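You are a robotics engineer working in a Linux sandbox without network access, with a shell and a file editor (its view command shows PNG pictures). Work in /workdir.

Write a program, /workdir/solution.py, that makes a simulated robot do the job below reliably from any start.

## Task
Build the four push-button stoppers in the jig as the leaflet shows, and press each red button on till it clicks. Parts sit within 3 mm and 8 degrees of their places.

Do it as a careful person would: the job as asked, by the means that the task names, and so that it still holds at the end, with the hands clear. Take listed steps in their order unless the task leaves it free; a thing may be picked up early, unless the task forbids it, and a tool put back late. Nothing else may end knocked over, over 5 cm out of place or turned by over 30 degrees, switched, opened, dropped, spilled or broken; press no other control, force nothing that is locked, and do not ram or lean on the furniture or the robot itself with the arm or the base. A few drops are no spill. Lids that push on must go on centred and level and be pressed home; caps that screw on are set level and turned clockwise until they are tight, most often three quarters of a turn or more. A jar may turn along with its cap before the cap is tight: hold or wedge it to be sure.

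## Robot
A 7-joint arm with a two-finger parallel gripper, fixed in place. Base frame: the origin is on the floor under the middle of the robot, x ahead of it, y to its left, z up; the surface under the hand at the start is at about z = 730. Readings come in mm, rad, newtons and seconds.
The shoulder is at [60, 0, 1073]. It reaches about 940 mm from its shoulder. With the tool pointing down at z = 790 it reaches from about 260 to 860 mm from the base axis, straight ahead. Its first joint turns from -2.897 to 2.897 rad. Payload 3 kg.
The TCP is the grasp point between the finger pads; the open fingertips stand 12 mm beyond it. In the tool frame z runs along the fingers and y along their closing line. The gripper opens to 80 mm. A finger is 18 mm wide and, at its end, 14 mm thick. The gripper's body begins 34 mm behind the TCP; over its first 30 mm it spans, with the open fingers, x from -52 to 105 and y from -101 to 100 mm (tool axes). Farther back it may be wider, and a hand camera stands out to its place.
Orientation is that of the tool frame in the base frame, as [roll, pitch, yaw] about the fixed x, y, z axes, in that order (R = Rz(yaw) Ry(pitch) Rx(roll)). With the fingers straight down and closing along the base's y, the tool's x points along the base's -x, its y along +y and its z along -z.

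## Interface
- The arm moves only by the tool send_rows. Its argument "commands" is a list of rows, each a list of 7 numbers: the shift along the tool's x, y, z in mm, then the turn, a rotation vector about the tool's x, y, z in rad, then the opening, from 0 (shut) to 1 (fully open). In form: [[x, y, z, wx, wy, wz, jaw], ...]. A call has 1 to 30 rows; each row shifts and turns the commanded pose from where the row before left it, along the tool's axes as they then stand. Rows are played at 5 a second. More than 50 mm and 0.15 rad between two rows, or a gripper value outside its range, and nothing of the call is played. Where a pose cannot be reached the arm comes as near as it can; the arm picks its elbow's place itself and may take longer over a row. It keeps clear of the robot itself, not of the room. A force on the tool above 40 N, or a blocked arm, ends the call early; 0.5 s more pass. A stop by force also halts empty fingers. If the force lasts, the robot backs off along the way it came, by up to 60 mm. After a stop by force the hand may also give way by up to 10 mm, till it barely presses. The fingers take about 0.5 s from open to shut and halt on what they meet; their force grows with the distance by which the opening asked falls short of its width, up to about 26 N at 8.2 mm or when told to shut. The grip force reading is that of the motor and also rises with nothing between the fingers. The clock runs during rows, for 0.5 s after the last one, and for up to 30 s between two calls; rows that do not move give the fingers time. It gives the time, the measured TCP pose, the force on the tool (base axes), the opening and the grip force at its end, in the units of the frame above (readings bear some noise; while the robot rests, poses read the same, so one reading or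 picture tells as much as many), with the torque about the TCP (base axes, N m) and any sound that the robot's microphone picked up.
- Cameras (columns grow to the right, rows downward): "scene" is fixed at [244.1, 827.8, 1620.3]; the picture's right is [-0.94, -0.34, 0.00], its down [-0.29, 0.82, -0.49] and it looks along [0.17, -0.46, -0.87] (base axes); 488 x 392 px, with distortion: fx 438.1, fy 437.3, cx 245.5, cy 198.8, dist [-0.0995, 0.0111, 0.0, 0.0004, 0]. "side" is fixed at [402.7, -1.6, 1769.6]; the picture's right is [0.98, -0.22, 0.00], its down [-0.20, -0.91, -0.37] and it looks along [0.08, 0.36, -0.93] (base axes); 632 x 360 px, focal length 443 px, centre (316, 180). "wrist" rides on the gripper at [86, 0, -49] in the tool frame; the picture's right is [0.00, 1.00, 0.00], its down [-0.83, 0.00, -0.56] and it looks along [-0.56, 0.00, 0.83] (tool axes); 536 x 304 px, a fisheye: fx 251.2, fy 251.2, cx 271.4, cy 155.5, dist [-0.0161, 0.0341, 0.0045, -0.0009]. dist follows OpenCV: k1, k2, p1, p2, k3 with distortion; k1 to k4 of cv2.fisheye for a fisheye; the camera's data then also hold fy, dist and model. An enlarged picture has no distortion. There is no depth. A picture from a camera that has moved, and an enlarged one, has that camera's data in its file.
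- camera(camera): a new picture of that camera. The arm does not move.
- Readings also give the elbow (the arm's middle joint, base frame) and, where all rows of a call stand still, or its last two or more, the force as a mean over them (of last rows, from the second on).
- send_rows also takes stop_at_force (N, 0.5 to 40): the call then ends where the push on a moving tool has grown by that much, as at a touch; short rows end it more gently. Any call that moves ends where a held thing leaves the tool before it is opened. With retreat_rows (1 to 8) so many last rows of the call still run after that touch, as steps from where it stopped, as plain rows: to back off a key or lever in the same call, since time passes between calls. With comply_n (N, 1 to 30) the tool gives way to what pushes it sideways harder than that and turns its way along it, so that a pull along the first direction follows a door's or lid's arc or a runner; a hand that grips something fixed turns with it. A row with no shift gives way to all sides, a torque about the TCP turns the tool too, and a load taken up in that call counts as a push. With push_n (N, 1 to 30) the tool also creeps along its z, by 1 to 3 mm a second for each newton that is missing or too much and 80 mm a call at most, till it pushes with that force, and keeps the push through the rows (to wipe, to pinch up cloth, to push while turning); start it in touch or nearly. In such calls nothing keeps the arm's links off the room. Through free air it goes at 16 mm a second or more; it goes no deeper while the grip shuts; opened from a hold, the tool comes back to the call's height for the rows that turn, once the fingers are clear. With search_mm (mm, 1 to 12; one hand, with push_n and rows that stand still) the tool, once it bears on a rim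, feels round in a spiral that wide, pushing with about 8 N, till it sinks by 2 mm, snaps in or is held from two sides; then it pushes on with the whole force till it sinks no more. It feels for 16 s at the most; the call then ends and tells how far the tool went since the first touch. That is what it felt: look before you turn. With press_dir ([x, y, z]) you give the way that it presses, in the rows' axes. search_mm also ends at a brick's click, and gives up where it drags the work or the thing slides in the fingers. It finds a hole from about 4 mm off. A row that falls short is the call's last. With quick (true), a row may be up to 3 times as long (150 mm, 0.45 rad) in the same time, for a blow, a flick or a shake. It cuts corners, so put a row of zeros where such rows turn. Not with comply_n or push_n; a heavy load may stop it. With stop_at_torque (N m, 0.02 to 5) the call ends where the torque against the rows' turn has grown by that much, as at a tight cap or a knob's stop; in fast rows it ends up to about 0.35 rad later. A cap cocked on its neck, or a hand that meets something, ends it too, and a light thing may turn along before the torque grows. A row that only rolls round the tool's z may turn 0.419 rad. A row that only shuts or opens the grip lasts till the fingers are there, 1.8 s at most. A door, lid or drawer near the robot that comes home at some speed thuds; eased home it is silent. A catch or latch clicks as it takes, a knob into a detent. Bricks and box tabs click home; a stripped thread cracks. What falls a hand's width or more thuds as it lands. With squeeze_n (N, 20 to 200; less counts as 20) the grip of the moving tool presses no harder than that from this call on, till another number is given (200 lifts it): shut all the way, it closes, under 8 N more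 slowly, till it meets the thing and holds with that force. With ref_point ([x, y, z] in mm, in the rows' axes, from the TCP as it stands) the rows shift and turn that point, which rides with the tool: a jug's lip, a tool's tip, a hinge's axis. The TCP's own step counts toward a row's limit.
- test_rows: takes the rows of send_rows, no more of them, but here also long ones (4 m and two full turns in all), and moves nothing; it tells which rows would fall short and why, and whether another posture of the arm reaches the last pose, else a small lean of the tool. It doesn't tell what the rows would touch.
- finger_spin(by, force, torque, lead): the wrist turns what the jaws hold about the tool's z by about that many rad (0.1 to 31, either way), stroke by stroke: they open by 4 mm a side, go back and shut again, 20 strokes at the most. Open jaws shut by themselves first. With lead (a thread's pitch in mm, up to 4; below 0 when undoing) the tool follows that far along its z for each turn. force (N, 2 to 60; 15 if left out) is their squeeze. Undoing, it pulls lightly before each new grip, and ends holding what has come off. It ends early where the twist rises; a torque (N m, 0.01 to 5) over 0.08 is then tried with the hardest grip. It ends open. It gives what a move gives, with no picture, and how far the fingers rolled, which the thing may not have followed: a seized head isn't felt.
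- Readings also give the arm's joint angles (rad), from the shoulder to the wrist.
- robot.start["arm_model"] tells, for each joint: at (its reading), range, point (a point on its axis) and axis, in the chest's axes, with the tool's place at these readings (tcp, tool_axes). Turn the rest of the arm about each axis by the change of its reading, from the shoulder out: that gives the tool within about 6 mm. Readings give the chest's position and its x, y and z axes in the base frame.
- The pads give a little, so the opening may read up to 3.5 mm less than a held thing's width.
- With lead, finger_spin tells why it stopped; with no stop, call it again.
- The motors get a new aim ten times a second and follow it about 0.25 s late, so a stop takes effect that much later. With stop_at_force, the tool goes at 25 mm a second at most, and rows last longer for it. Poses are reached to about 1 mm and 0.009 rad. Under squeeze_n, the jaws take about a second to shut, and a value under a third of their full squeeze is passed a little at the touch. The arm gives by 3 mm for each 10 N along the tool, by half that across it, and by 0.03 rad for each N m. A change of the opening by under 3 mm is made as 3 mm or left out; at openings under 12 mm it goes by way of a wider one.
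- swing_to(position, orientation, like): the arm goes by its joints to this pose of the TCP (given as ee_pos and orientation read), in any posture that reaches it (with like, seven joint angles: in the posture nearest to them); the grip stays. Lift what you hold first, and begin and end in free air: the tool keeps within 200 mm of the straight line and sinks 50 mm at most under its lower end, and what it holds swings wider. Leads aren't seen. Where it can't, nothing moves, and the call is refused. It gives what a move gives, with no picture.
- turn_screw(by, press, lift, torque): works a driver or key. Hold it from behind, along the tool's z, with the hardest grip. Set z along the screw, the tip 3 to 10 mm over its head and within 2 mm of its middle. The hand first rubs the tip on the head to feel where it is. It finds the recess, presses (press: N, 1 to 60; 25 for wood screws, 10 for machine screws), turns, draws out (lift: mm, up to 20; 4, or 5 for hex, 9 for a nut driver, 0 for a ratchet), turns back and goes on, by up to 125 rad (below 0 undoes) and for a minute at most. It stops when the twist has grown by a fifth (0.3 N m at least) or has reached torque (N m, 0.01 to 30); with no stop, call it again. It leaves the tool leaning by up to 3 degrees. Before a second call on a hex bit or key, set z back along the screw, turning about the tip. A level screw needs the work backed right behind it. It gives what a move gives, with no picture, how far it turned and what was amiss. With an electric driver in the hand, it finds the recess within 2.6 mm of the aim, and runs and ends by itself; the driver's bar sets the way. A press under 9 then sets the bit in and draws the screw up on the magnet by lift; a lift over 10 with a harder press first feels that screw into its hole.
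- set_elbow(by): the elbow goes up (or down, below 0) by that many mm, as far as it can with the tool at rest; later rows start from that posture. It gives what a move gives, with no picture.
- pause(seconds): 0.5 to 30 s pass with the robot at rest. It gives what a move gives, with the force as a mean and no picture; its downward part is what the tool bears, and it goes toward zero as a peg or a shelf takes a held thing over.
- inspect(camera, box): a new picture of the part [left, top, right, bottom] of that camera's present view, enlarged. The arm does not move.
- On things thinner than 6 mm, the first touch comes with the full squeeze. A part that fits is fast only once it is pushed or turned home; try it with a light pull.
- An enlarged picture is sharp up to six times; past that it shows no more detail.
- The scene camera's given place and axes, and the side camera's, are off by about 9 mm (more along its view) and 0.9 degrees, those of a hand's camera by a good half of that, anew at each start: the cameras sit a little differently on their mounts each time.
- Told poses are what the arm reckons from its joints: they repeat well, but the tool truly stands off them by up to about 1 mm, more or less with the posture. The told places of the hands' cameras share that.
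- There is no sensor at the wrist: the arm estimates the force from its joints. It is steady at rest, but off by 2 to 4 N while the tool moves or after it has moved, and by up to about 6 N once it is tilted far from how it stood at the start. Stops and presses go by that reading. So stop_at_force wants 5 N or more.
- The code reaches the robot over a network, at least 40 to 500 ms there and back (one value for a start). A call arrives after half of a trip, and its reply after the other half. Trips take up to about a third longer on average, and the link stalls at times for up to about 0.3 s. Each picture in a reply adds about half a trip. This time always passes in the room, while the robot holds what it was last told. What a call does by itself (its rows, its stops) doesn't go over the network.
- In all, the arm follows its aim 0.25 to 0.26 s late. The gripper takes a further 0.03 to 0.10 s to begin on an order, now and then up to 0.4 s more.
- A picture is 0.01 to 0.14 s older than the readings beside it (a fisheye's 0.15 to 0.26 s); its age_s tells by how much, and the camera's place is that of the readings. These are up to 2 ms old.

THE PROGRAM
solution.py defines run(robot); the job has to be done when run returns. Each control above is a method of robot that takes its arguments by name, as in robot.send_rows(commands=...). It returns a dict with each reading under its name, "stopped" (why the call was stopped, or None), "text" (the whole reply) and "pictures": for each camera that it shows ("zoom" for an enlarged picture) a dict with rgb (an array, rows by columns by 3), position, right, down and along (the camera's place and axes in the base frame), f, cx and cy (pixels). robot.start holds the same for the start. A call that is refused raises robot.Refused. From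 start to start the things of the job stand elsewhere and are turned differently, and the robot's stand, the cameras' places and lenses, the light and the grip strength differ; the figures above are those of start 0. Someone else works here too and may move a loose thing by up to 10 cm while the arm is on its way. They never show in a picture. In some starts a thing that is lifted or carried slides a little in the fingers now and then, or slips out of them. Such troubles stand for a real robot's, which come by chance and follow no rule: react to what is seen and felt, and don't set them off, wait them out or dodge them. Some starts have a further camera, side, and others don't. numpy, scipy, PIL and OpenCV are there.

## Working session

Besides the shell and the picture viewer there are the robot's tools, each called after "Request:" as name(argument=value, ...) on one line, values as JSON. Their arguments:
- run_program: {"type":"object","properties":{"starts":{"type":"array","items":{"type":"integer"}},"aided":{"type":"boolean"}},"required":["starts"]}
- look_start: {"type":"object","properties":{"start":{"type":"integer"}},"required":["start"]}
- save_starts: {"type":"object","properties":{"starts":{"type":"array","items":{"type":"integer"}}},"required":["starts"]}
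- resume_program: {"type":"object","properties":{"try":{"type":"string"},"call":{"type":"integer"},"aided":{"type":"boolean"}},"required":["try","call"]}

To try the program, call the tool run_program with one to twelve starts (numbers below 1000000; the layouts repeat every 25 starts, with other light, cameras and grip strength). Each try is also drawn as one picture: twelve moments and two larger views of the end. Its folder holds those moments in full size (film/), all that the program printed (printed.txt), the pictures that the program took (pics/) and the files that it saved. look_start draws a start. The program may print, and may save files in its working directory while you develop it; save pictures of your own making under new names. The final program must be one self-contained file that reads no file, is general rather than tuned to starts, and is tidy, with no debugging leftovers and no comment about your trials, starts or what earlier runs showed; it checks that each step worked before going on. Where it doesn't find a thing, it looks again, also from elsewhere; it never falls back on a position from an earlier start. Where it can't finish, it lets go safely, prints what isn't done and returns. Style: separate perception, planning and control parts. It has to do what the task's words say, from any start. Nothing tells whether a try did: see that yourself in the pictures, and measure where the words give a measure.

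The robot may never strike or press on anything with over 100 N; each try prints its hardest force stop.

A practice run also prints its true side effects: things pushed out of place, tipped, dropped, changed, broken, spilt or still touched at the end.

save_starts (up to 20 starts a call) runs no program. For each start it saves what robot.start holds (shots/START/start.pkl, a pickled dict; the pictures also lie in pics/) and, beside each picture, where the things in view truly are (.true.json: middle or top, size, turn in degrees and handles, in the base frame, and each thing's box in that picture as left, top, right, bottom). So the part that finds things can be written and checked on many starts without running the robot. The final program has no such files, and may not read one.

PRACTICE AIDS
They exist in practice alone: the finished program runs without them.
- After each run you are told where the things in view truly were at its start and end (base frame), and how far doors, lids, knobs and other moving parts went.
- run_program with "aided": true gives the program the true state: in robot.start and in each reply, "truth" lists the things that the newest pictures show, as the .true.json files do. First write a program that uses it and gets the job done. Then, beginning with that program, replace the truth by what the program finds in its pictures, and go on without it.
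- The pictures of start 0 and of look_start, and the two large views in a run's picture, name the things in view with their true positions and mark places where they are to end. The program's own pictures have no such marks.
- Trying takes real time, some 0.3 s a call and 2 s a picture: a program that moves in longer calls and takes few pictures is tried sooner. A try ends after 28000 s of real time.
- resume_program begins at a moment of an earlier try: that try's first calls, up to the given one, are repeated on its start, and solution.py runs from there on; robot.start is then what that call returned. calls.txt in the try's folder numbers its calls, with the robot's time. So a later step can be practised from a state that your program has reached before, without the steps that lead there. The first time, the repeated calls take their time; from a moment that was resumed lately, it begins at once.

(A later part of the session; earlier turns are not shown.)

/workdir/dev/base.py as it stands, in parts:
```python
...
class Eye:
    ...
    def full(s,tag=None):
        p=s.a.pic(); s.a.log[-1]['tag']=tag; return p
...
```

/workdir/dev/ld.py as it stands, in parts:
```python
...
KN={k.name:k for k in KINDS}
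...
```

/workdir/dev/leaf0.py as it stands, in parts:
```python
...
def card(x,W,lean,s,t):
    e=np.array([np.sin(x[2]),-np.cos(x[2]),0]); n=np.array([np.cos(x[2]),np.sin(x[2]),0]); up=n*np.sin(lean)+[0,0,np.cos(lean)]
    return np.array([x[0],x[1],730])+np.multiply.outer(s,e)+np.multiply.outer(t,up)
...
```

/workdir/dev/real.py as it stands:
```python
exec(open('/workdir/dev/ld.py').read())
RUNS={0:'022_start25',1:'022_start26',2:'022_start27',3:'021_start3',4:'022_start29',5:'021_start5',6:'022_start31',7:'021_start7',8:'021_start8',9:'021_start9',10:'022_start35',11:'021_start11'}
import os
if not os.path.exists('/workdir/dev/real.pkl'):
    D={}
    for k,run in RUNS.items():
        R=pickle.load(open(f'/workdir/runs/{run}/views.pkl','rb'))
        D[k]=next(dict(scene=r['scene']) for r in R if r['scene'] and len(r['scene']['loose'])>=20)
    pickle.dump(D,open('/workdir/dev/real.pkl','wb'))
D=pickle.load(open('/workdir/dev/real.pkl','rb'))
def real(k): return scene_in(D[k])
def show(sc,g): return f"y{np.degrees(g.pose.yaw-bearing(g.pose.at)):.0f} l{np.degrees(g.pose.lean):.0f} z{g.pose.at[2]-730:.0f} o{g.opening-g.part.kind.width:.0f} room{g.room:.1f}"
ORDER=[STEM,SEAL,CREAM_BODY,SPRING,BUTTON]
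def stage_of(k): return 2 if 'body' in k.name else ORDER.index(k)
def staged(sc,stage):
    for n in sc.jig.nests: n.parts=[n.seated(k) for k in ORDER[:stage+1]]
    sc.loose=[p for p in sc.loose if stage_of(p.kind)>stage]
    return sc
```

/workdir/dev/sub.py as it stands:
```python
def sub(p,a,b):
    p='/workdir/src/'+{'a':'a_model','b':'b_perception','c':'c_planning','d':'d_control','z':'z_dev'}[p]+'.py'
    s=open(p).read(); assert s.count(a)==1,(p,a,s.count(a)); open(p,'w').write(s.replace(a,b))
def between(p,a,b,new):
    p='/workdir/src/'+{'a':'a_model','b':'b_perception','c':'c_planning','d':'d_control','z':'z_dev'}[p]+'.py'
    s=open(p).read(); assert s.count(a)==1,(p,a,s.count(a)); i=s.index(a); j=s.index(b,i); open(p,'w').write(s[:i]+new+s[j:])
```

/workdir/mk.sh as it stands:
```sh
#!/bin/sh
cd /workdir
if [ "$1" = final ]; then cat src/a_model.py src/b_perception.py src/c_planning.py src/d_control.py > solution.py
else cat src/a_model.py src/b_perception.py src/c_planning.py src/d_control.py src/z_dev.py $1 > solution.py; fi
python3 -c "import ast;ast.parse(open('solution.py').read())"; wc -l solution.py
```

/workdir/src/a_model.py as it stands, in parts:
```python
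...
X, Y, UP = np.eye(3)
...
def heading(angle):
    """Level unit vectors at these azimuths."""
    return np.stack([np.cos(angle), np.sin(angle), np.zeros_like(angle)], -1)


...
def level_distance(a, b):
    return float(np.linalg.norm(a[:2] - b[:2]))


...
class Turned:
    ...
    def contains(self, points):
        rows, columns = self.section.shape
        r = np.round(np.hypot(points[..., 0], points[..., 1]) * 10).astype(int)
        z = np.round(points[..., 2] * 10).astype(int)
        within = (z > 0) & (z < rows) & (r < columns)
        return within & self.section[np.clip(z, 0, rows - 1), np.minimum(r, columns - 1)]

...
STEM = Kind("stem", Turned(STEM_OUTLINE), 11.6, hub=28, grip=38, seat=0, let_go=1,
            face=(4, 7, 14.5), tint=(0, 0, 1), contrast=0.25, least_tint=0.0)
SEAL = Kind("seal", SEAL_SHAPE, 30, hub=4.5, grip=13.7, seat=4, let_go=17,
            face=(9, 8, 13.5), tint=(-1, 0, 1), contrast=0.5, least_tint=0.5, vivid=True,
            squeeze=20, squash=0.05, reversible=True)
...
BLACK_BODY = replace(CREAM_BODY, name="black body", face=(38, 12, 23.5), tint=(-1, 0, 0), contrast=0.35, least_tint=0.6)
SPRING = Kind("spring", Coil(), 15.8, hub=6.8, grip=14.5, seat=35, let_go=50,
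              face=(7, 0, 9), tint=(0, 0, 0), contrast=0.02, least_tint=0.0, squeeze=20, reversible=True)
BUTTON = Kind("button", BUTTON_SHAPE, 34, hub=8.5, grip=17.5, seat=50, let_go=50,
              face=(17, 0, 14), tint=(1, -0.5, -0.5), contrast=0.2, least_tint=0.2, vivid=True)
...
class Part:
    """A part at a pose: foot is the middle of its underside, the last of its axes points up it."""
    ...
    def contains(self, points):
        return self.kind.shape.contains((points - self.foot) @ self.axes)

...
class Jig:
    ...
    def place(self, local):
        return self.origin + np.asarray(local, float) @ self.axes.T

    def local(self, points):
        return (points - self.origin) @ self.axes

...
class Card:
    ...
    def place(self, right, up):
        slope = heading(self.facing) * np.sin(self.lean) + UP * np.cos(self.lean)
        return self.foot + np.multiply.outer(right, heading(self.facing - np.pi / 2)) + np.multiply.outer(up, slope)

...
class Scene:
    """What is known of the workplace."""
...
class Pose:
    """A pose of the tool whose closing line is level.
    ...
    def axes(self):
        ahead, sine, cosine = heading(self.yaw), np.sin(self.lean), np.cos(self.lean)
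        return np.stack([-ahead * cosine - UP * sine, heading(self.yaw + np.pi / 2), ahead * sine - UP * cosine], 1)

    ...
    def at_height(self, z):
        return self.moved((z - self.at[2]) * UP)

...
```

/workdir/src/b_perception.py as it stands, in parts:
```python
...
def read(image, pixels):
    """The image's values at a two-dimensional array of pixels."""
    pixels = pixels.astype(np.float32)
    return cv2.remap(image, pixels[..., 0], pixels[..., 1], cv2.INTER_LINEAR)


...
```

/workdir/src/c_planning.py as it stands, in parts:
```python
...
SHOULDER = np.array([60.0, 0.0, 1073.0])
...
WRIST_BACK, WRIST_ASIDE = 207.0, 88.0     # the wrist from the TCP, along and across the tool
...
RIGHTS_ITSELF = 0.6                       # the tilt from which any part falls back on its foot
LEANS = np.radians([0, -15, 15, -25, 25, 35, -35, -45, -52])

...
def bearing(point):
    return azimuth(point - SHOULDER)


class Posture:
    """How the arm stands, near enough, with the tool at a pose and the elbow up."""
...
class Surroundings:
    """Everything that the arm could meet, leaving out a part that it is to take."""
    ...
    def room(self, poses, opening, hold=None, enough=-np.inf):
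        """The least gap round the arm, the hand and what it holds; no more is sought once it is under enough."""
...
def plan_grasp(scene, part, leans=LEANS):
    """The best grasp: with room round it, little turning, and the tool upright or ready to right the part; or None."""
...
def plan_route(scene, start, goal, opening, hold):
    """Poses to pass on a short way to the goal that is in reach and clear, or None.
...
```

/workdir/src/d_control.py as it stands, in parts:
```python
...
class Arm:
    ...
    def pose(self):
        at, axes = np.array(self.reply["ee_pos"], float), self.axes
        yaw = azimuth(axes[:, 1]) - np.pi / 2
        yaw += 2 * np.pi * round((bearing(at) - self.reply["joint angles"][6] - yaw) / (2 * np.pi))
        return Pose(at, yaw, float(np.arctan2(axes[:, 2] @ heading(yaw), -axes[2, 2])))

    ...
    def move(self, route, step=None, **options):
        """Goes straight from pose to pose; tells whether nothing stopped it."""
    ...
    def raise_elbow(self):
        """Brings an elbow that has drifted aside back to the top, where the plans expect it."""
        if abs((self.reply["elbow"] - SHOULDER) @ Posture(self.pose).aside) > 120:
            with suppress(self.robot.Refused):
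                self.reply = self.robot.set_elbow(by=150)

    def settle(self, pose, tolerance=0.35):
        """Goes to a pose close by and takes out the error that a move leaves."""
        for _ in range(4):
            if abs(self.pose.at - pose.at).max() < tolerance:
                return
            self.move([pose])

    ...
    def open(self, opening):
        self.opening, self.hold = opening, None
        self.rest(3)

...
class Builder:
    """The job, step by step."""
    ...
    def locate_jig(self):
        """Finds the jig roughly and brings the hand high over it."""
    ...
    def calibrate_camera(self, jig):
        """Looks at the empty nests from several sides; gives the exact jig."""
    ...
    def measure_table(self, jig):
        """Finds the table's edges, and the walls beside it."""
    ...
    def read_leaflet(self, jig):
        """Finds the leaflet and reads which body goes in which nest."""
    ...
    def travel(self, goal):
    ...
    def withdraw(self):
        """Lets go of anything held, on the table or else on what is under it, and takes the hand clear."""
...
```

```bash
cd /workdir; python3 - <<'EOF'
exec(open('dev/sub.py').read())
sub('c',"LEANS = np.radians([0, -15, 15, -25, 25, 35, -35, -45, -52])","LEANS = np.radians([0, -8, 8, -15, 15, -25, 25, 35, -35, -45, -52])")
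EOF
cat > dev/t_blind2.py <<'EOF'
exec(open('/workdir/dev/real.py').read())
kind=KN[sys.argv[1]]
for k in map(int,sys.argv[2].split(',')):
    sc=staged(real(k),stage_of(kind)); sc.loose=[]; fp=Surroundings(sc).footprints
    print(k,kind.name,'card',sc.jig.local(sc.card.foot)[:2].round())
    for y in (235,200,165,130,95,60,0,-200,-228):
        row=''
        for x in np.arange(-430,441,29):
            f=sc.jig.place([x,y,0]); ds=level_distance(f,SHOULDER)
            if fp.query(f[:2])[0]<kind.shape.radius+6 or sc.card.contains(f+UP): row+='   #'; continue
            if ds>900 or ds<295: row+='    '; continue
            if abs(y)<100 and abs(x)<300: row+='   .'; continue
            g=plan_grasp(sc,Part(kind,f))
            row+='  XX' if g is None else '   .' if g.pose.lean==0 else f'{np.degrees(g.pose.lean):4.0f}'
        print(f'{y:5d}',row,flush=True)
EOF
timeout 560 python3 dev/t_blind2.py spring 3,4,1,7 > /tmp/b1.txt & timeout 560 python3 dev/t_blind2.py "black body" 3,4,1,7 > /tmp/b2.txt; wait; cat /tmp/b1.txt /tmp/b2.txt
```

```text
3 spring card [-13. 188.]
  235   -8   .   .   .   .   . -45   #   #   #   #   #   #   #   #   #   #   #   #   #   #   #   #                                
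  200    .   .   .   .   .   . -25   #   #   #   #   #   #   #   #   #   #   #   #   #   #   #   #  35  XX                        
  165    .   .   .   .   .   .   .   8   8   8   8   8   .   .   .   .   .   .   .   .   8   8 -15 -25 -25  XX  XX                
  130    .   .   .   .   .   .   .   .   .   .   .   .   .   .   .   .   .   .   .   .   .   .  -8  -8 -15 -25 -35  XX            
   95    .   .   .   .   .   .   .   .   .   .   .   .   .   .   .   .   .   .   .   .   .   .   .   .   .   . -25 -25  XX        
   60    .   .   .   .   .   .   .   .   .   .   .   .   .   .   .   .   .   .   .   .   .   .   .   .   .   .  -8 -15 -25 -45    
    0    .   .   .   .   .   .   .   .   .   #   #   #   #   #   #   #   #   #   #   #   #   #   .   .   .   .   .  -8   8  25  35
 -200    .   .   .   .   .   .   .   .   .   .   .   .   .   .   .   .   .   .   .   .   .   .   .   .   .   .   .   .   .   8  35
 -228    .   .   .   .   .   .   .   .   .   .   .   .   .   .   .   .   .   .   .   .   .   .   .   .   .   .   .   .   .   8  35
4 spring card [ 36. 192.]
  235                                        #   #   #   #   #   #   #   #   #   #   #   #   #   #   #                            
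  200                   XX  XX -45 -35 -45   #   #   #   #   #   #   #   #   #   #   #   #   #   #   #                            
  165       XX -45 -35 -35 -25 -25 -15 -15 -15 -15 -15   8   8   8   8  15  15  15  15 -25 -25 -25 -35 -35  XX  XX                
  130  -35 -35 -25 -25 -15 -15  -8  -8  -8  -8   .   .   .   .   .   .   .  -8  -8  -8  -8  -8 -15 -15 -25 -25 -35 -35  XX        
   95  -25 -15  -8  -8  -8   .   .   .   .   .   .   .   .   .   .   .   .   .   .   .   .   .   .   .   .   . -15 -25 -25 -45  XX
   60   -8  -8   .   .   .   .   .   .   .   .   .   .   .   .   .   .   .   .   .   .   .   .   .   .   .   .  -8  -8 -15  25 -52
    0    .   .   .   .   .   .   .   .   .   #   #   #   #   #   #   #   #   #   #   #   #   #   .   .   .   .   .   .   .   8  35
 -200    .   .   .   .   .   .   .   .   .   .   .   .   .   .   .   .   .   .   .   .   .   .   .   .   .   .   .   .   .   8  35
 -228    .   .   .   .   .   .   .   .   .   .   .   .   .   .   .   .   .   .   .   .   .   .   .   .   .   .   .   .   .   8  35
1 spring card [ 99. 151.]
  235  -25 -25 -15  -8  -8  -8   .   .   .   8 -52   #   #   #   #   #   #   #   #   #   #   #   #   #   #   #   #  XX  XX  XX  XX
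  200  -15  -8  -8   .   .   .   .   .   .   8 -45   #   #   #   #   #   #   #   #   #   #   #   #   #   #   #   #  XX  XX   8  XX
  165   -8   .   .   .   .   .   .   .   .   . -25   #   #   #   #   #   #   #   #   #   #   #   #   #   #   #   #  -8   .   8  35
  130    .   .   .   .   .   .   .   .   .   .   .   . -25   . -25 -25 -25   . -25  15   8   .   8   8   8   8   .   .   .   8  35
   95    .   .   .   .   .   .   .   .   .   .   .   .   .   .   .   .   .   .   .   .   .   .   .   .   .   .   .   .   .   8  35
   60    .   .   .   .   .   .   .   .   .   .   .   .   .   .   .   .   .   .   .   .   .   .   .   .   .   .   .   .   .   8  35
    0    .   .   .   .   .   .   .   .   .   #   #   #   #   #   #   #   #   #   #   #   #   #   .   .   .   .   .   .   .   8  35
 -200    .   .   .   .   .   .   .   .   .   .   .   .   .   .   .   .   .   .   .   .   .   .   .   .   .   .   .   .   .   8  XX
 -228    .   .   .   .   .   .   .   .   .   .   .   .                               .   .   .   .   .   .   .   .   .   .   8  XX
7 spring card [-88. 127.]
  235  -25 -35 -52  XX   #   #   #   #   #   #   #   #   #   #   #   #   #   #   #   #  XX  XX  35  25 -35 -45  XX                
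  200  -15 -15  15  25   #   #   #   #   #   #   #   #   #   #   #   #   #   #   #   #  35  15  -8 -15 -15 -25 -25 -35  XX        
  165   -8   .   .  25   #   #   #   #   #   #   #   #   #   #   #   #   #   #   #   #  25   .   .   .  -8  -8 -15 -25 -25 -45  XX
  130    .   .   . -15   #   #   #   #   #   #   #   #   #   #   #   #   #   #   #   #   .   .   .   .   .   .  -8  -8  15  25 -52
   95    .   .   .   .   .   .   .   .   .   .   .   .   .   .   .   .   .   .   .   .   .   .   .   .   .   .   .   .   8  15  35
   60    .   .   .   .   .   .   .   .   .   .   .   .   .   .   .   .   .   .   .   .   .   .   .   .   .   .   .   .   .   8  35
    0    .   .   .   .   .   .   .   .   .   #   #   #   #   #   #   #   #   #   #   #   #   #   .   .   .   .   .   .   .   8  35
 -200    .   .   .   .   .   .   .   .   .   .   .   .   .   .   .   .   .   .   .   .   .   .   .   .   .   .   .   .   .   8  35
 -228    .   .   .   .   .   .   .   .   .   .   .   .   .   .   .   .   .   .   .   .   .   .   .   .   .   .   .   .   .   8  XX
3 black body card [-13. 188.]
  235   -8   .   .   .   .   .   #   #   #   #   #   #   #   #   #   #   #   #   #   #   #   #   #                                
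  200    .   .   .   .   .   .   #   #   #   #   #   #   #   #   #   #   #   #   #   #   #   #   #  35  XX                        
  165    .   .   .   .   .   .   .   #   #   #   #   #   #   #   #   #   #   #   #   #   #   #   # -15 -25  35  XX                
  130    .   .   .   .   .   .   .   .   .   .   .   .   .   .   .   .   .   .   .   .   .   .  -8  -8 -15 -25  35 -45            
   95    .   .   .   .   .   .   .   .   .   .   .   .   .   .   .   .   .   .   .   .   .   .   .   .   .   . -15 -25  35        
   60    .   .   .   .   .   .   .   .   .   #   #   #   #   #   #   #   #   #   #   #   #   #   .   .   .   .  -8 -15 -25  35    
    0    .   .   .   .   .   .   .   .   #   #   #   #   #   #   #   #   #   #   #   #   #   #   .   .   .   .   .  -8   8  15  35
 -200    .   .   .   .   .   .   .   .   .   .   .   .   .   .   .   .   .   .   .   .   .   .   .   .   .   .   .   .   .   8  35
 -228    .   .   .   .   .   .   .   .   .   .   .   .   .   .   .   .   .   .   .   .   .   .   .   .   .   .   .   .   .   8  35
4 black body card [ 36. 192.]
  235                                    #   #   #   #   #   #   #   #   #   #   #   #   #   #   #   #   #                        
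  200                   XX -45  35  35   #   #   #   #   #   #   #   #   #   #   #   #   #   #   #   #   #                        
  165       XX  35  35 -25 -25 -25 -15 -15 -15   8   8   8   #   #   #   #   #   #   #   #   #   #   #   #  XX  XX                
  130   35 -25 -25 -15 -15  -8  -8  -8  -8  -8   .   .   .   .   .   .   .   .  -8  -8  -8  -8  -8 -15 -15 -25 -25  35 -45        
   95  -15 -15  -8  -8  -8   .   .   .   .   .   .   .   .   .   .   .   .   .   .   .   .   .   .   .   .   . -15 -25 -25  35  XX
   60   -8  -8   .   .   .   .   .   .   .   #   #   #   #   #   #   #   #   #   #   #   #   #   .   .   .   .  -8  -8 -15  25 -52
    0    .   .   .   .   .   .   .   .   #   #   #   #   #   #   #   #   #   #   #   #   #   #   .   .   .   .   .   .   .   8  35
 -200    .   .   .   .   .   .   .   .   .   .   .   .   .   .   .   .   .   .   .   .   .   .   .   .   .   .   .   .   .   8  35
 -228    .   .   .   .   .   .   .   .   .   .   .   .   .   .   .   .   .   .   .   .   .   .   .   .   .   .   .   .   .   8  35
1 black body card [ 99. 151.]
  235  -25 -25 -15  -8  -8  -8   .   .   .   8   #   #   #   #   #   #   #   #   #   #   #   #   #   #   #   #   #  XX  XX  XX  XX
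  200  -15  -8  -8   .   .   .   .   .   .   8   #   #   #   #   #   #   #   #   #   #   #   #   #   #   #   #   #  XX  XX   8  XX
  165   -8   .   .   .   .   .   .   .   .   .   #   #   #   #   #   #   #   #   #   #   #   #   #   #   #   #   #  -8   .   8  35
  130    .   .   .   .   .   .   .   .   .   .   .   #   #   #   #   #   #   #   #   #   #   #   #   #   #   #   #   .   .   8  35
   95    .   .   .   .   .   .   .   .   .   .   .   .   .   .   .   .   .   .   .   .   .   .   .   .   .   .   .   .   .   8  35
   60    .   .   .   .   .   .   .   .   .   #   #   #   #   #   #   #   #   #   #   #   #   #   .   .   .   .   .   .   .   8  35
    0    .   .   .   .   .   .   .   .   #   #   #   #   #   #   #   #   #   #   #   #   #   #   .   .   .   .   .   .   .   8  35
 -200    .   .   .   .   .   .   .   .   .   .   .   .   .   .   .   .   .   .   .   .   .   .   .   .   .   .   .   .   .   8  XX
 -228    .   .   .   .   .   .   .   .   .   .   .   .                               .   .   .   .   .   .   .   .   .   .   8  XX
7 black body card [-88. 127.]
  235  -25  35 -45  XX   #   #   #   #   #   #   #   #   #   #   #   #   #   #   #   #  XX  35  35  25 -25  35  XX                
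  200  -15 -15   8 -52   #   #   #   #   #   #   #   #   #   #   #   #   #   #   #   #   #   8  -8  -8 -15 -25 -25  35 -45        
  165   -8   .   .  25   #   #   #   #   #   #   #   #   #   #   #   #   #   #   #   #   #   .   .   .  -8  -8 -15 -15 -25  35  XX
  130    .   .   .  -8   #   #   #   #   #   #   #   #   #   #   #   #   #   #   #   #   #   .   .   .   .   .  -8  -8 -15  25 -52
   95    .   .   .   .   #   #   #   #   #   #   #   #   .   .   .   .   .   .   .   .   .   .   .   .   .   .   .   .   8  15  35
   60    .   .   .   .   .   .   .   .   .   #   #   #   #   #   #   #   #   #   #   #   #   #   .   .   .   .   .   .   .   8  35
    0    .   .   .   .   .   .   .   .   #   #   #   #   #   #   #   #   #   #   #   #   #   #   .   .   .   .   .   .   .   8  35
 -200    .   .   .   .   .   .   .   .   .   .   .   .   .   .   .   .   .   .   .   .   .   .   .   .   .   .   .   .   .   8  25
 -228    .   .   .   .   .   .   .   .   .   .   .   .   .   .   .   .   .   .   .   .   .   .   .   .   .   .   .   .   .   8  25
```

```bash
cd /workdir; cat > /tmp/d3.py <<'EOF'
exec(open('/workdir/dev/real.py').read())
for k in D:
    sc0=real(k)
    for p in sc0.loose:
        sc=staged(real(k),stage_of(p.kind)); sc.loose.append(p); g=plan_grasp(sc,p); l=sc.jig.local(p.foot)[:2].round()
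        if g is None or g.room<4 or abs(g.pose.lean)>0.3 or level_distance(p.foot,SHOULDER)>840: print(k,p.kind.name,l,p.foot.round(),round(level_distance(p.foot,SHOULDER)),round(np.linalg.norm(p.foot[:2])),show(sc,g) if g else 'NONE')
EOF
python3 /tmp/d3.py; . dev/show.sh; terse 021_start3 "" 9999 150 | grep -v " l0>" | grep "take\|fallen"; grep -h "chest pos" runs/021_start3/log.txt | head -2; python3 - <<'EOF'
import pickle
for s in (0,3,4,10):
    st=pickle.load(open(f'/workdir/shots/{s}/start.pkl','rb')); print(s,st['chest position'],st['arm_model'] if s==0 else '')
EOF
```

```text
1 seal [-153.  237.] [470. 640. 730.] 760 794 y90 l-45 z16 o18 room5.3
3 cream body [296. 178.] [ 776. -529.  730.] 890 939 y180 l-45 z34 o18 room6.5
4 black body [307. 158.] [881. 329. 730.] 885 941 y-0 l35 z34 o18 room19.1
4 button [357.  86.] [866. 243. 730.] 841 899 y175 l-15 z17 o18 room23.6
6 black body [436.  96.] [894.  90. 730.] 839 898 y-50 l25 z34 o18 room6.4
10 black body [419. 133.] [909. 200. 731.] 872 930 y-30 l35 z34 o18 room12.1
11 button [300. 166.] [846. 305. 730.] 843 899 y140 l-25 z17 o18 room30.0
#265 take cream body   s0.80 (771,-525,763) y144 l-45> o68 r11.6>]
#285 fallen <cream body [633.2, -486.6, 730.3] ax s0.77> 
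#441 take button   s0.92 (704,-529,747) y126 l-15> o52 r30.0>]
#461 fallen <button [653.4, -465.1, 730.3] ax s0.94> 
       #274 set_elbow stopped [371.2, -45.1, 1161.0] -> [329.1, -129.0, 1207.0] [-0.377, 0.901, -0.258, 1.442, -0.826, 0.815, -1.199] rm can: row 1 chest position: [-0.0, 0.0, 1073.1] chest axes: [[1.0, -0.0001, 0.0], [0.0001, 1.0, 0.0], [0.0, 0.0, 1.0]]
0 [-0.0, -0.0, 1073.0] {'at': [1.27618, -0.40143, 0.02531, 2.69182, 0.01309, 0.85067, 1.2898], 'range': [[-2.86234, 2.86234], [-1.72788, 1.72788], [-2.86234, 2.86234], [0.10472, 3.03687], [-2.86234, 2.86234], [-0.57596, 3.12414], [-3.64774, 2.07694]], 'point': [[60.0, 0.0, 0.0], [60.0, 0.0, 0.0], [24.1, -118.2, 290.9], [44.2, -44.9, 323.1], [137.9, 285.2, 132.1], [137.9, 285.2, 132.1], [162.3, 369.8, 25.1]], 'axis': [[0.0, 0.0, 1.0], [-0.9569, 0.2903, 0.0], [-0.1134, -0.374, 0.9205], [-0.9634, 0.2679, -0.0099], [0.2078, 0.7228, -0.6591], [-0.9611, 0.2761, -0.0001], [0.0003, 0.0005, -1.0]], 'slides': [False, False, False, False, False, False, False], 'tcp': [162.3, 369.9, -74.9], 'tool_axes': [[-1.0, -0.0013, -0.0003], [-0.0013, 1.0, 0.0005], [0.0003, 0.0005, -1.0]]}
3 [-0.0, 0.0, 1073.1] 
4 [-0.0, -0.0, 1073.1] 
10 [0.1, 0.2, 1073.1] 
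```

```bash
cd /workdir; cat > /tmp/d4.py <<'EOF'
exec(open('/workdir/dev/real.py').read())
im=np.full((620,1000,3),255,np.uint8); C={'stem':(0,160,0),'seal':(255,120,0),'cream body':(0,200,220),'black body':(0,0,0),'spring':(200,0,200),'button':(0,0,255)}
P=lambda l:(int(500+l[0]),int(330-l[1]))
cv2.rectangle(im,P((-170,46)),P((170,-46)),(120,120,120),1); cv2.rectangle(im,P((-465,320)),P((465,-252)),(120,120,120),1)
for k in D:
    sc=real(k)
    for p in sc.loose: cv2.circle(im,P(sc.jig.local(p.foot)),6,C[p.kind.name],-1)
    a,b=sc.card.place(np.array([-212,212.]),np.zeros(2)); cv2.line(im,P(sc.jig.local(a)),P(sc.jig.local(b)),(180,180,180),1)
for i,(n,c) in enumerate(C.items()): cv2.putText(im,n,(20+160*i,610),0,0.6,c,2)
cv2.imwrite('/tmp/dist.png',im)
EOF
python3 /tmp/d4.py
```

```text
(no output)
```

View /tmp/dist.png

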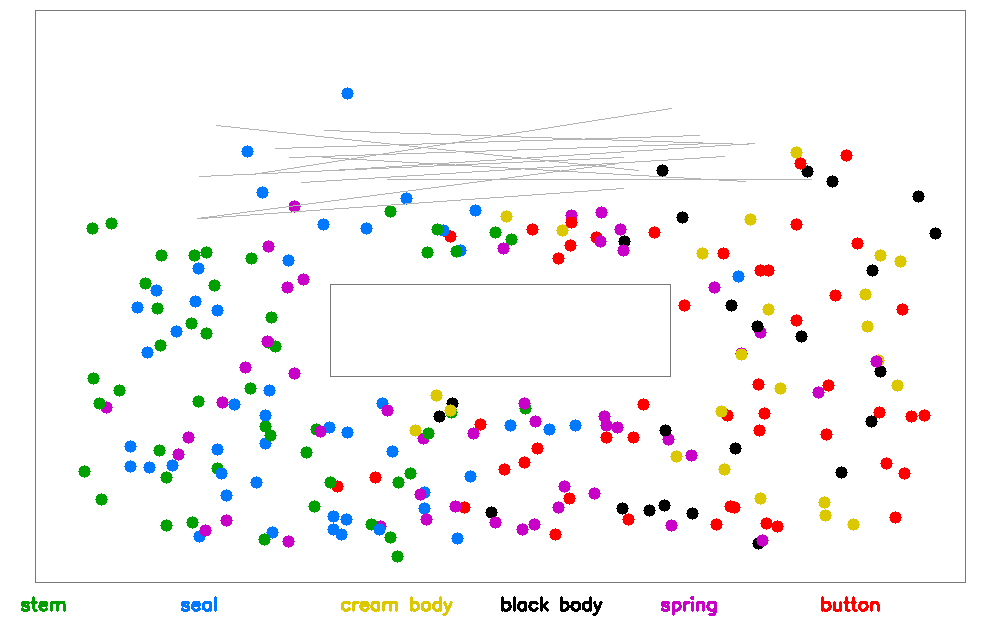

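```bash
cd /workdir; cat > /tmp/d5.py <<'EOF'
exec(open('/workdir/dev/real.py').read())
for k,spots in ((3,[(296,178),(350,150),(400,110)]),(4,[(307,158),(400,120),(-300,150)]),(10,[(419,133),(330,170)])):
  for kind in (BUTTON,BLACK_BODY,SPRING,SEAL,STEM):
    sc=staged(real(k),stage_of(kind)); sc.loose=[]; out=[]
    for xy in spots:
        b=bearing(sc.jig.place([*xy,0])); last=None
        for ds in range(860,915,3):
            f=SHOULDER+ds*heading(b); f[2]=730
            g=plan_grasp(sc,Part(kind,f))
            if g is None: break
            last=f'{ds} {sc.jig.local(f)[:2].round()} {show(sc,g)}'
        out.append(last)
    print(k,kind.name,*out,sep=' | ',flush=True)
EOF
timeout 570 python3 /tmp/d5.py
```

```text
3 | button | 878 [289. 168.] y180 l-35 z18 o18 room8.3 | 878 [334. 132.] y180 l-35 z18 o18 room10.5 | 881 [382.  92.] y160 l-45 z18 o18 room2.4
3 | black body | 890 [296. 178.] y180 l-45 z34 o18 room6.2 | 890 [342. 141.] y180 l-45 z34 o18 room2.1 | 890 [389.  98.] y180 l-45 z34 o18 room15.9
3 | spring | 878 [289. 168.] y185 l-35 z17 o18 room14.1 | 878 [334. 132.] y175 l-35 z17 o18 room13.6 | 878 [380.  90.] y175 l-35 z17 o18 room22.1
3 | seal | 875 [287. 165.] y180 l-35 z17 o18 room8.6 | 875 [332. 129.] y170 l-35 z17 o18 room11.5 | 881 [382.  92.] y165 l-45 z17 o18 room10.0
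3 | stem | 893 [297. 180.] y180 l-45 z42 o18 room13.6 | 893 [344. 143.] y180 l-45 z42 o18 room15.3 | 893 [391. 100.] y170 l-45 z42 o18 room24.2
4 | button | 878 [304. 152.] y180 l-35 z18 o18 room8.7 | 884 [396. 113.] y165 l-45 z18 o18 room10.9 | 884 [-312.  186.] y165 l-45 z18 o18 room11.2
4 | black body | 890 [309. 163.] y180 l-45 z34 o18 room2.2 | 890 [399. 119.] y160 l-52 z34 o18 room14.8 | 890 [-314.  192.] y170 l-45 z34 o18 room27.3
4 | spring | 878 [304. 152.] y175 l-35 z16 o18 room12.6 | 884 [396. 113.] y170 l-45 z16 o18 room2.9 | 884 [-312.  186.] y170 l-45 z16 o18 room10.0
4 | seal | 878 [304. 152.] y160 l-45 z16 o18 room5.9 | 881 [395. 111.] y165 l-45 z16 o18 room10.0 | 881 [-311.  184.] y165 l-45 z16 o18 room10.0
4 | stem | 893 [310. 166.] y180 l-45 z42 o18 room14.0 | 893 [401. 121.] y160 l-52 z42 o18 room17.4 | 893 [-314.  195.] y170 l-45 z42 o18 room30.0
10 | button | 881 [424. 141.] y155 l-45 z18 o18 room3.7 | 884 [340. 191.] y180 l-45 z18 o18 room4.1
10 | black body | 887 [427. 146.] y155 l-52 z34 o18 room4.1 | 890 [343. 196.] y175 l-45 z34 o18 room10.1
10 | spring | 881 [424. 141.] y155 l-52 z17 o18 room1.3 | 884 [340. 191.] y180 l-45 z17 o18 room5.6
10 | seal | 878 [422. 138.] y155 l-45 z17 o18 room3.0 | 881 [339. 188.] y165 l-45 z17 o18 room10.0
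10 | stem | 890 [429. 149.] y155 l-52 z42 o18 room2.6 | 893 [344. 199.] y170 l-45 z42 o18 room27.3
```

```bash
cd /workdir; cat dev/exp7.py | head -30; cat > dev/exp10.py <<'EOF'

def _job(robot):
    b = Builder(robot); arm = b.arm
    jig = b.calibrate_camera(b.locate_jig()); table = b.measure_table(jig); card, _ = b.read_leaflet(jig)
    b.scene = Scene(jig, table, card); b.steps = [[STEM] * 4]
    ang = bearing(jig.place([330, 100, 0]))
    for dy, lean in ((180, -45), (160, -45), (0, 35), (180, -35)):
        p0 = Pose(SHOULDER + 800 * heading(ang), ang + np.radians(dy), np.radians(lean)).at_height(830)
        b.travel(p0)
        for ds in range(880, 925, 3):
            p = Pose(SHOULDER + ds * heading(ang), p0.yaw, p0.lean).at_height(810)
            along = p.axes[:, 2]; head = p.at - WRIST_BACK * along
            arm.move([p], 10); arm.settle(p, 0.5)
            P = Posture(p); w = np.linalg.norm(P.balls[5] - SHOULDER)
            e = arm.pose.at - p.at
            print(dy, lean, ds, 'wrist', round(w, 1), 'err', e.round(1), 'lean', round(np.degrees(arm.pose.lean), 1), 'q4', arm.reply['joint angles'][3], arm.reply['stopped'] and arm.reply['stopped'][:60])
            if np.linalg.norm(e) > 3: break
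        arm.move([p0]); arm.raise_elbow()
    b.withdraw()
_run = _job
EOF
./mk.sh dev/exp10.py
```

```text
# ---- experiment: tip parts over on purpose, then build with them
_START = int(_re.findall(r'start(\d+)', _os.getcwd())[-1]) if 'start' in _os.getcwd() else -1
_rp, _ltr = resting_poses, left_to_right
def _full_tilt(p): return float(np.arccos(np.clip(p.axes[2, 2], -1, 1)))
def _tip(b, kind, target, near):
    global resting_poses, left_to_right
    def rp(hold):
        P = _rp(hold); return sorted(P, key=lambda p: abs(_full_tilt(hold.part(p)) - target) + hold.part(p).bottom / 60)
    left_to_right = lambda h: min(abs(_full_tilt(h.part(Pose(np.zeros(3), 0.0, l))) - target) for l in LEANS)
    try:
        parts = sorted((p for p in b.scene.loose if p.kind is kind), key=lambda p: (not p.astray, level_distance(p.foot, near)))
        g = next(filter(None, (plan_grasp(b.scene, p, LEANS if p.astray else np.radians([-45, 35])) for p in parts)))
    finally: left_to_right = _ltr
    if not b.take(g): return
    resting_poses = rp
    try: _log('INJ tip', kind.name, round(np.degrees(target))); b.put_down()
    finally: resting_poses = _rp
def _build(self):
    out = []
    for step in self.steps:
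        kinds = step[:1] if step[0] not in (CREAM_BODY, BLACK_BODY) else step[:1]
        nest, kind = self.scene.jig.nests[0], kinds[0]
        near = self.scene.jig.place([-100, -150, 0])
        try:
            _tip(self, kind, np.radians(100 if kind is STEM else 90), near)
            if kind in (BUTTON, CREAM_BODY, BLACK_BODY): _tip(self, kind, np.pi, near)
        except (Trouble, StopIteration) as t: _log('INJ failed', repr(t))
        r = self.add(nest, kind); out.append(f'{kind.name}: {r}')
        if r: break
1962 solution.py
```

Request:
run_program(starts=[3])

```text
start 3: the program ran to its end; ended at 48 s after 33 calls; force stops 0; side effects: none; picture: runs/023_start3/film.png
truly, at the start (base frame, mm): valve stem middle [445.0, -132.0, 758.0], turned -5.0 degrees; valve seal middle [524.0, -116.0, 734.0], turned 12.0 degrees; cream stopper body middle [712.0, -240.0, 749.0], turned 45.0 degrees; button spring middle [525.0, 44.0, 737.0], turned -37.0 degrees; valve stem middle [715.0, -125.0, 758.0], turned 72.0 degrees; valve seal middle [454.0, 45.0, 734.0], turned 45.0 degrees; black stopper body middle [419.0, -356.0, 749.0], turned 82.0 degrees; button spring middle [489.0, -402.0, 737.0], turned 100.0 degrees; valve stem middle [672.0, 71.0, 758.0], turned 32.0 degrees; valve seal middle [502.0, -243.0, 734.0], turned 161.0 degrees; black stopper body middle [506.0, -605.0, 749.0], turned -64.0 degrees; button spring middle [710.0, -304.0, 737.0], turned -55.0 degrees; valve stem middle [699.0, 174.0, 758.0], turned 53.0 degrees; valve seal middle [574.0, 119.0, 734.0], turned -83.0 degrees; cream stopper body middle [775.0, -530.0, 749.0], turned -72.0 degrees; button spring middle [500.0, -351.0, 737.0], turned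 72.0 degrees
truly, at the end (base frame, mm): valve stem middle [445.0, -132.0, 758.0], turned -5.0 degrees; valve seal middle [524.0, -116.0, 734.0], turned 12.0 degrees; cream stopper body middle [712.0, -240.0, 749.0], turned 45.0 degrees; button spring middle [525.0, 44.0, 737.0], turned -37.0 degrees; valve stem middle [715.0, -125.0, 758.0], turned 72.0 degrees; valve seal middle [454.0, 45.0, 734.0], turned 45.0 degrees; black stopper body middle [419.0, -356.0, 749.0], turned 82.0 degrees; button spring middle [489.0, -402.0, 737.0], turned 100.0 degrees; valve stem middle [672.0, 71.0, 758.0], turned 32.0 degrees; valve seal middle [502.0, -243.0, 734.0], turned 161.0 degrees; black stopper body middle [506.0, -605.0, 749.0], turned -64.0 degrees; button spring middle [710.0, -304.0, 737.0], turned -55.0 degrees; valve stem middle [699.0, 174.0, 758.0], turned 53.0 degrees; valve seal middle [574.0, 119.0, 734.0], turned -83.0 degrees; cream stopper body middle [775.0, -530.0, 749.0], turned -72.0 degrees; button spring middle [500.0, -351.0, 737.0], turned 72.0 degrees
Traceback (most recent call last):
  File "solution.py", line 1940, in run
    try: _run(_Spy(robot))
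         ~~~~^^^^^^^^^^^^^
  File "solution.py", line 1951, in _job
    b.travel(p0)
    ~~~~~~~~^^^^
  File "solution.py", line 1893, in g
    try: r = f(self, *a, **k)
             ~^^^^^^^^^^^^^^^
  File "solution.py", line 1638, in travel
    raise Trouble("the hand could not get to where it was wanted")
<run_path>.Trouble: the hand could not get to where it was wanted
```

```bash
cd /workdir; sed -i 's/jig.place(\[330, 100, 0\])/jig.place([-380, 150, 0])/; s/((180, -45), (160, -45), (0, 35), (180, -35))/((175, -45), (160, -45), (175, -35), (0, 35))/; s/at_height(810)/at_height(830)/; s/range(880, 925, 3)/range(892, 935, 3)/; s/.at_height(830)$/.at_height(830)/' dev/exp10.py; ./mk.sh dev/exp10.py
```

```text
1962 solution.py
```

Request:
run_program(starts=[4], aided=true)

```text
start 4: the program ran to its end; ended at 49 s after 30 calls; force stops 0; side effects: none; picture: runs/024_start4/film.png
truly, at the start (base frame, mm): valve stem middle [399.0, 605.0, 758.0], turned 116.0 degrees; valve seal middle [194.0, 500.0, 734.0], turned -45.0 degrees; cream stopper body middle [757.0, 259.0, 749.0], turned 96.0 degrees; button spring middle [599.0, 210.0, 737.0], turned -113.0 degrees; valve stem middle [213.0, 566.0, 758.0], turned 28.0 degrees; valve seal middle [326.0, 539.0, 734.0], turned 134.0 degrees; black stopper body middle [417.0, 312.0, 749.0], turned 18.0 degrees; button spring middle [367.0, 353.0, 737.0], turned 165.0 degrees; valve stem middle [301.0, 663.0, 758.0], turned 151.0 degrees; valve seal middle [502.0, 634.0, 734.0], turned 22.0 degrees; black stopper body middle [882.0, 329.0, 749.0], turned 85.0 degrees; button spring middle [346.0, 588.0, 737.0], turned 41.0 degrees; valve stem middle [460.0, 411.0, 758.0], turned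 -121.0 degrees; valve seal middle [619.0, 536.0, 734.0], turned -45.0 degrees; cream stopper body middle [798.0, 145.0, 749.0], turned -135.0 degrees; button spring middle [416.0, 457.0, 737.0], turned 28.0 degrees
truly, at the end (base frame, mm): valve stem middle [399.0, 605.0, 758.0], turned 116.0 degrees; valve seal middle [194.0, 500.0, 734.0], turned -45.0 degrees; cream stopper body middle [757.0, 259.0, 749.0], turned 96.0 degrees; button spring middle [599.0, 210.0, 737.0], turned -113.0 degrees; valve stem middle [213.0, 566.0, 758.0], turned 28.0 degrees; valve seal middle [326.0, 539.0, 734.0], turned 134.0 degrees; black stopper body middle [417.0, 312.0, 749.0], turned 18.0 degrees; button spring middle [367.0, 353.0, 737.0], turned 165.0 degrees; valve stem middle [301.0, 663.0, 758.0], turned 151.0 degrees; valve seal middle [502.0, 634.0, 734.0], turned 22.0 degrees; black stopper body middle [882.0, 329.0, 749.0], turned 85.0 degrees; button spring middle [346.0, 588.0, 737.0], turned 41.0 degrees; valve stem middle [460.0, 411.0, 758.0], turned -121.0 degrees; valve seal middle [619.0, 536.0, 734.0], turned -45.0 degrees; cream stopper body middle [798.0, 145.0, 749.0], turned -135.0 degrees; button spring middle [416.0, 457.0, 737.0], turned 28.0 degrees
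Traceback (most recent call last):
  File "solution.py", line 1940, in run
    try: _run(_Spy(robot))
         ~~~~^^^^^^^^^^^^^
  File "solution.py", line 1951, in _job
    b.travel(p0)
    ~~~~~~~~^^^^
  File "solution.py", line 1893, in g
    try: r = f(self, *a, **k)
             ~^^^^^^^^^^^^^^^
  File "solution.py", line 1638, in travel
    raise Trouble("the hand could not get to where it was wanted")
<run_path>.Trouble: the hand could not get to where it was wanted
```

```bash
cd /workdir; tail -32 runs/024_start4/log.txt | head -20 | cut -c1-170; cat > /tmp/d6.py <<'EOF'
exec(open('/workdir/dev/real.py').read())
for k,xy in ((4,(-380,150)),(3,(330,100))):
  sc=real(k); sc.loose=[]; jig=sc.jig; ang=bearing(jig.place([*xy,0])); A=Surroundings(sc)
  for ds in (800,830,860,880):
    p0=Pose(SHOULDER+ds*heading(ang),ang+np.radians(175),np.radians(-45)).at_height(830)
    st=Pose(jig.nests[1].floor+92*UP,jig.facing)
    print(k,ds,Posture(p0).reachable,A.room([p0],80),bool(plan_route(sc,st,p0,80,None)))
EOF
python3 /tmp/d6.py
```

```text
  CAL [2.01, -6.46, 1.7] [0.66, -0.15, -0.23] [552.72, 435.31, 730.04] 45.16 0.25
 < calibrate_camera Jig
 > measure_table [Jig]
  #22 t29.9 n7  [457.5, 340.9, 1065.4] F [3.3, 1.9, -2.1] w 80.0 0.0
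  #23 t30.7 n1  [457.7, 341.0, 1065.3] F [3.3, 1.9, -2.1] w 80.0 0.1
  #24 camera
 < measure_table Table(left=np.float64(-466.0), right=np.float64(464.0), near=np.float64(-245.0), far=330.0, walls=[1], colour=array([4.6740694, 4.526387 , 4.3517923], dt
 > read_leaflet [Jig]
  #25 t32.8 n5  [496.8, 379.3, 1052.6] F [1.5, 1.5, -2.6] w 80.0 0.1
  #26 inspect
  #27 inspect
 < read_leaflet [Card, [cream body, black body, black body, cream body]]
 > travel [<P [361.2, 741.1, 830.0] y243 l-45>]
  #28 t39.1 n2  [496.8, 379.3, 1052.5] F [1.5, 1.5, -2.6] w 80.0 0.1
  #29 t43.8 n2  [496.8, 379.3, 1052.5] F [1.7, 1.4, -2.6] w 80.0 0.1
  #30 t49.3 n2  [496.8, 379.3, 1052.5] F [1.7, 1.4, -2.6] w 80.0 0.1
 ! travel Trouble('the hand could not get to where it was wanted')
 Traceback (most recent call last):
  File "solution.py", line 1940, in run
    try: _run(_Spy(robot))
4 800 False -inf False
4 830 True 30.0 True
4 860 True 30.0 True
4 880 True 30.0 True
3 800 False -inf False
3 830 True 30.0 True
3 860 True 30.0 True
3 880 True 30.0 True
```

```bash
cd /workdir; sed -i 's/SHOULDER + 800 \*/SHOULDER + 850 */' dev/exp10.py; sed -i 's/^    ang = bearing/    b.travel(Pose(jig.place([-200, -50, 200]), jig.facing)); ang = bearing/' dev/exp10.py; ./mk.sh dev/exp10.py
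```

```text
1962 solution.py
```

Request:
run_program(starts=[4], aided=true)

```text
start 4: the program ran to its end; ended at 163 s after 126 calls; force stops 0; side effects: none; picture: runs/025_start4/film.png
truly, at the start (base frame, mm): valve stem middle [399.0, 605.0, 758.0], turned 116.0 degrees; valve seal middle [194.0, 500.0, 734.0], turned -45.0 degrees; cream stopper body middle [757.0, 259.0, 749.0], turned 96.0 degrees; button spring middle [599.0, 210.0, 737.0], turned -113.0 degrees; valve stem middle [213.0, 566.0, 758.0], turned 28.0 degrees; valve seal middle [326.0, 539.0, 734.0], turned 134.0 degrees; black stopper body middle [417.0, 312.0, 749.0], turned 18.0 degrees; button spring middle [367.0, 353.0, 737.0], turned 165.0 degrees; valve stem middle [301.0, 663.0, 758.0], turned 151.0 degrees; valve seal middle [502.0, 634.0, 734.0], turned 22.0 degrees; black stopper body middle [882.0, 329.0, 749.0], turned 85.0 degrees; button spring middle [346.0, 588.0, 737.0], turned 41.0 degrees; valve stem middle [460.0, 411.0, 758.0], turned -121.0 degrees; valve seal middle [619.0, 536.0, 734.0], turned -45.0 degrees; cream stopper body middle [798.0, 145.0, 749.0], turned -135.0 degrees; button spring middle [416.0, 457.0, 737.0], turned 28.0 degrees
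truly, at the end (base frame, mm): valve stem middle [399.0, 605.0, 758.0], turned 116.0 degrees; valve seal middle [194.0, 500.0, 734.0], turned -45.0 degrees; cream stopper body middle [757.0, 259.0, 749.0], turned 96.0 degrees; button spring middle [599.0, 210.0, 737.0], turned -113.0 degrees; valve stem middle [213.0, 566.0, 758.0], turned 28.0 degrees; valve seal middle [326.0, 539.0, 734.0], turned 134.0 degrees; black stopper body middle [417.0, 312.0, 749.0], turned 18.0 degrees; button spring middle [367.0, 353.0, 737.0], turned 165.0 degrees; valve stem middle [301.0, 663.0, 758.0], turned 151.0 degrees; valve seal middle [502.0, 634.0, 734.0], turned 22.0 degrees; black stopper body middle [882.0, 329.0, 749.0], turned 85.0 degrees; button spring middle [346.0, 588.0, 737.0], turned 41.0 degrees; valve stem middle [460.0, 411.0, 758.0], turned -121.0 degrees; valve seal middle [619.0, 536.0, 734.0], turned -45.0 degrees; cream stopper body middle [798.0, 145.0, 749.0], turned -135.0 degrees; button spring middle [416.0, 457.0, 737.0], turned 28.0 degrees
175 -45 892 wrist 701.9 err [-0.5  0.2  0.3] lean -45.0 q4 0.803 None
175 -45 895 wrist 704.9 err [-0.3 -0.  -0.1] lean -45.1 q4 0.764 None
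175 -45 898 wrist 707.8 err [ 0.2 -0.4  0.3] lean -45.1 q4 0.726 None
175 -45 901 wrist 710.7 err [0.1 0.1 0. ] lean -45.0 q4 0.668 None
175 -45 904 wrist 713.6 err [-0.4 -0.1  0.2] lean -45.0 q4 0.618 None
175 -45 907 wrist 716.5 err [-0.  -0.1  0.1] lean -45.1 q4 0.522 None
175 -45 910 wrist 719.4 err [ 0.  -0.2 -0.1] lean -45.2 q4 0.51 None
175 -45 913 wrist 722.3 err [-1.2 -2.   1.9] lean -45.2 q4 0.438 None
160 -45 892 wrist 706.7 err [ 0.2 -0.2  0.2] lean -45.0 q4 0.866 None
160 -45 895 wrist 709.0 err [-0.  -0.1 -0.5] lean -45.0 q4 0.824 None
160 -45 898 wrist 711.2 err [-0.1 -0.3  0.1] lean -45.0 q4 0.777 None
160 -45 901 wrist 714.2 err [ 0.   0.1 -0.4] lean -45.0 q4 0.707 None
160 -45 904 wrist 717.1 err [-0.   0.3 -0.2] lean -45.0 q4 0.62 None
160 -45 907 wrist 720.0 err [-0.1 -1.3 -0.4] lean -45.0 q4 0.38 None
160 -45 910 wrist 723.0 err [-1.5 -3.3  0. ] lean -45.0 q4 0.476 None
175 -35 892 wrist 712.4 err [ 0.2 -0.2 -0.4] lean -34.9 q4 0.744 None
175 -35 895 wrist 715.3 err [ 0.2 -0.3  0.3] lean -34.9 q4 0.682 None
175 -35 898 wrist 718.3 err [-0.4 -0.4 -0.1] lean -34.8 q4 0.595 None
175 -35 901 wrist 721.2 err [-1.1 -1.7  0.4] lean -34.9 q4 0.499 None
175 -35 904 wrist 724.2 err [-1.4 -4.7  0.6] lean -34.9 q4 0.485 None
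0 35 892 wrist 712.0 err [-0.4  0.   0.4] lean 35.0 q4 0.717 None
0 35 895 wrist 715.0 err [-0.7 -0.1 -0.5] lean 35.0 q4 0.654 None
0 35 898 wrist 718.0 err [ 0.  -0.  -0.1] lean 34.9 q4 0.524 None
0 35 901 wrist 720.9 err [-0.9 -2.   0.9] lean 34.9 q4 0.401 None
0 35 904 wrist 723.9 err [-1.7 -4.6  0.2] lean 34.9 q4 0.433 None
```

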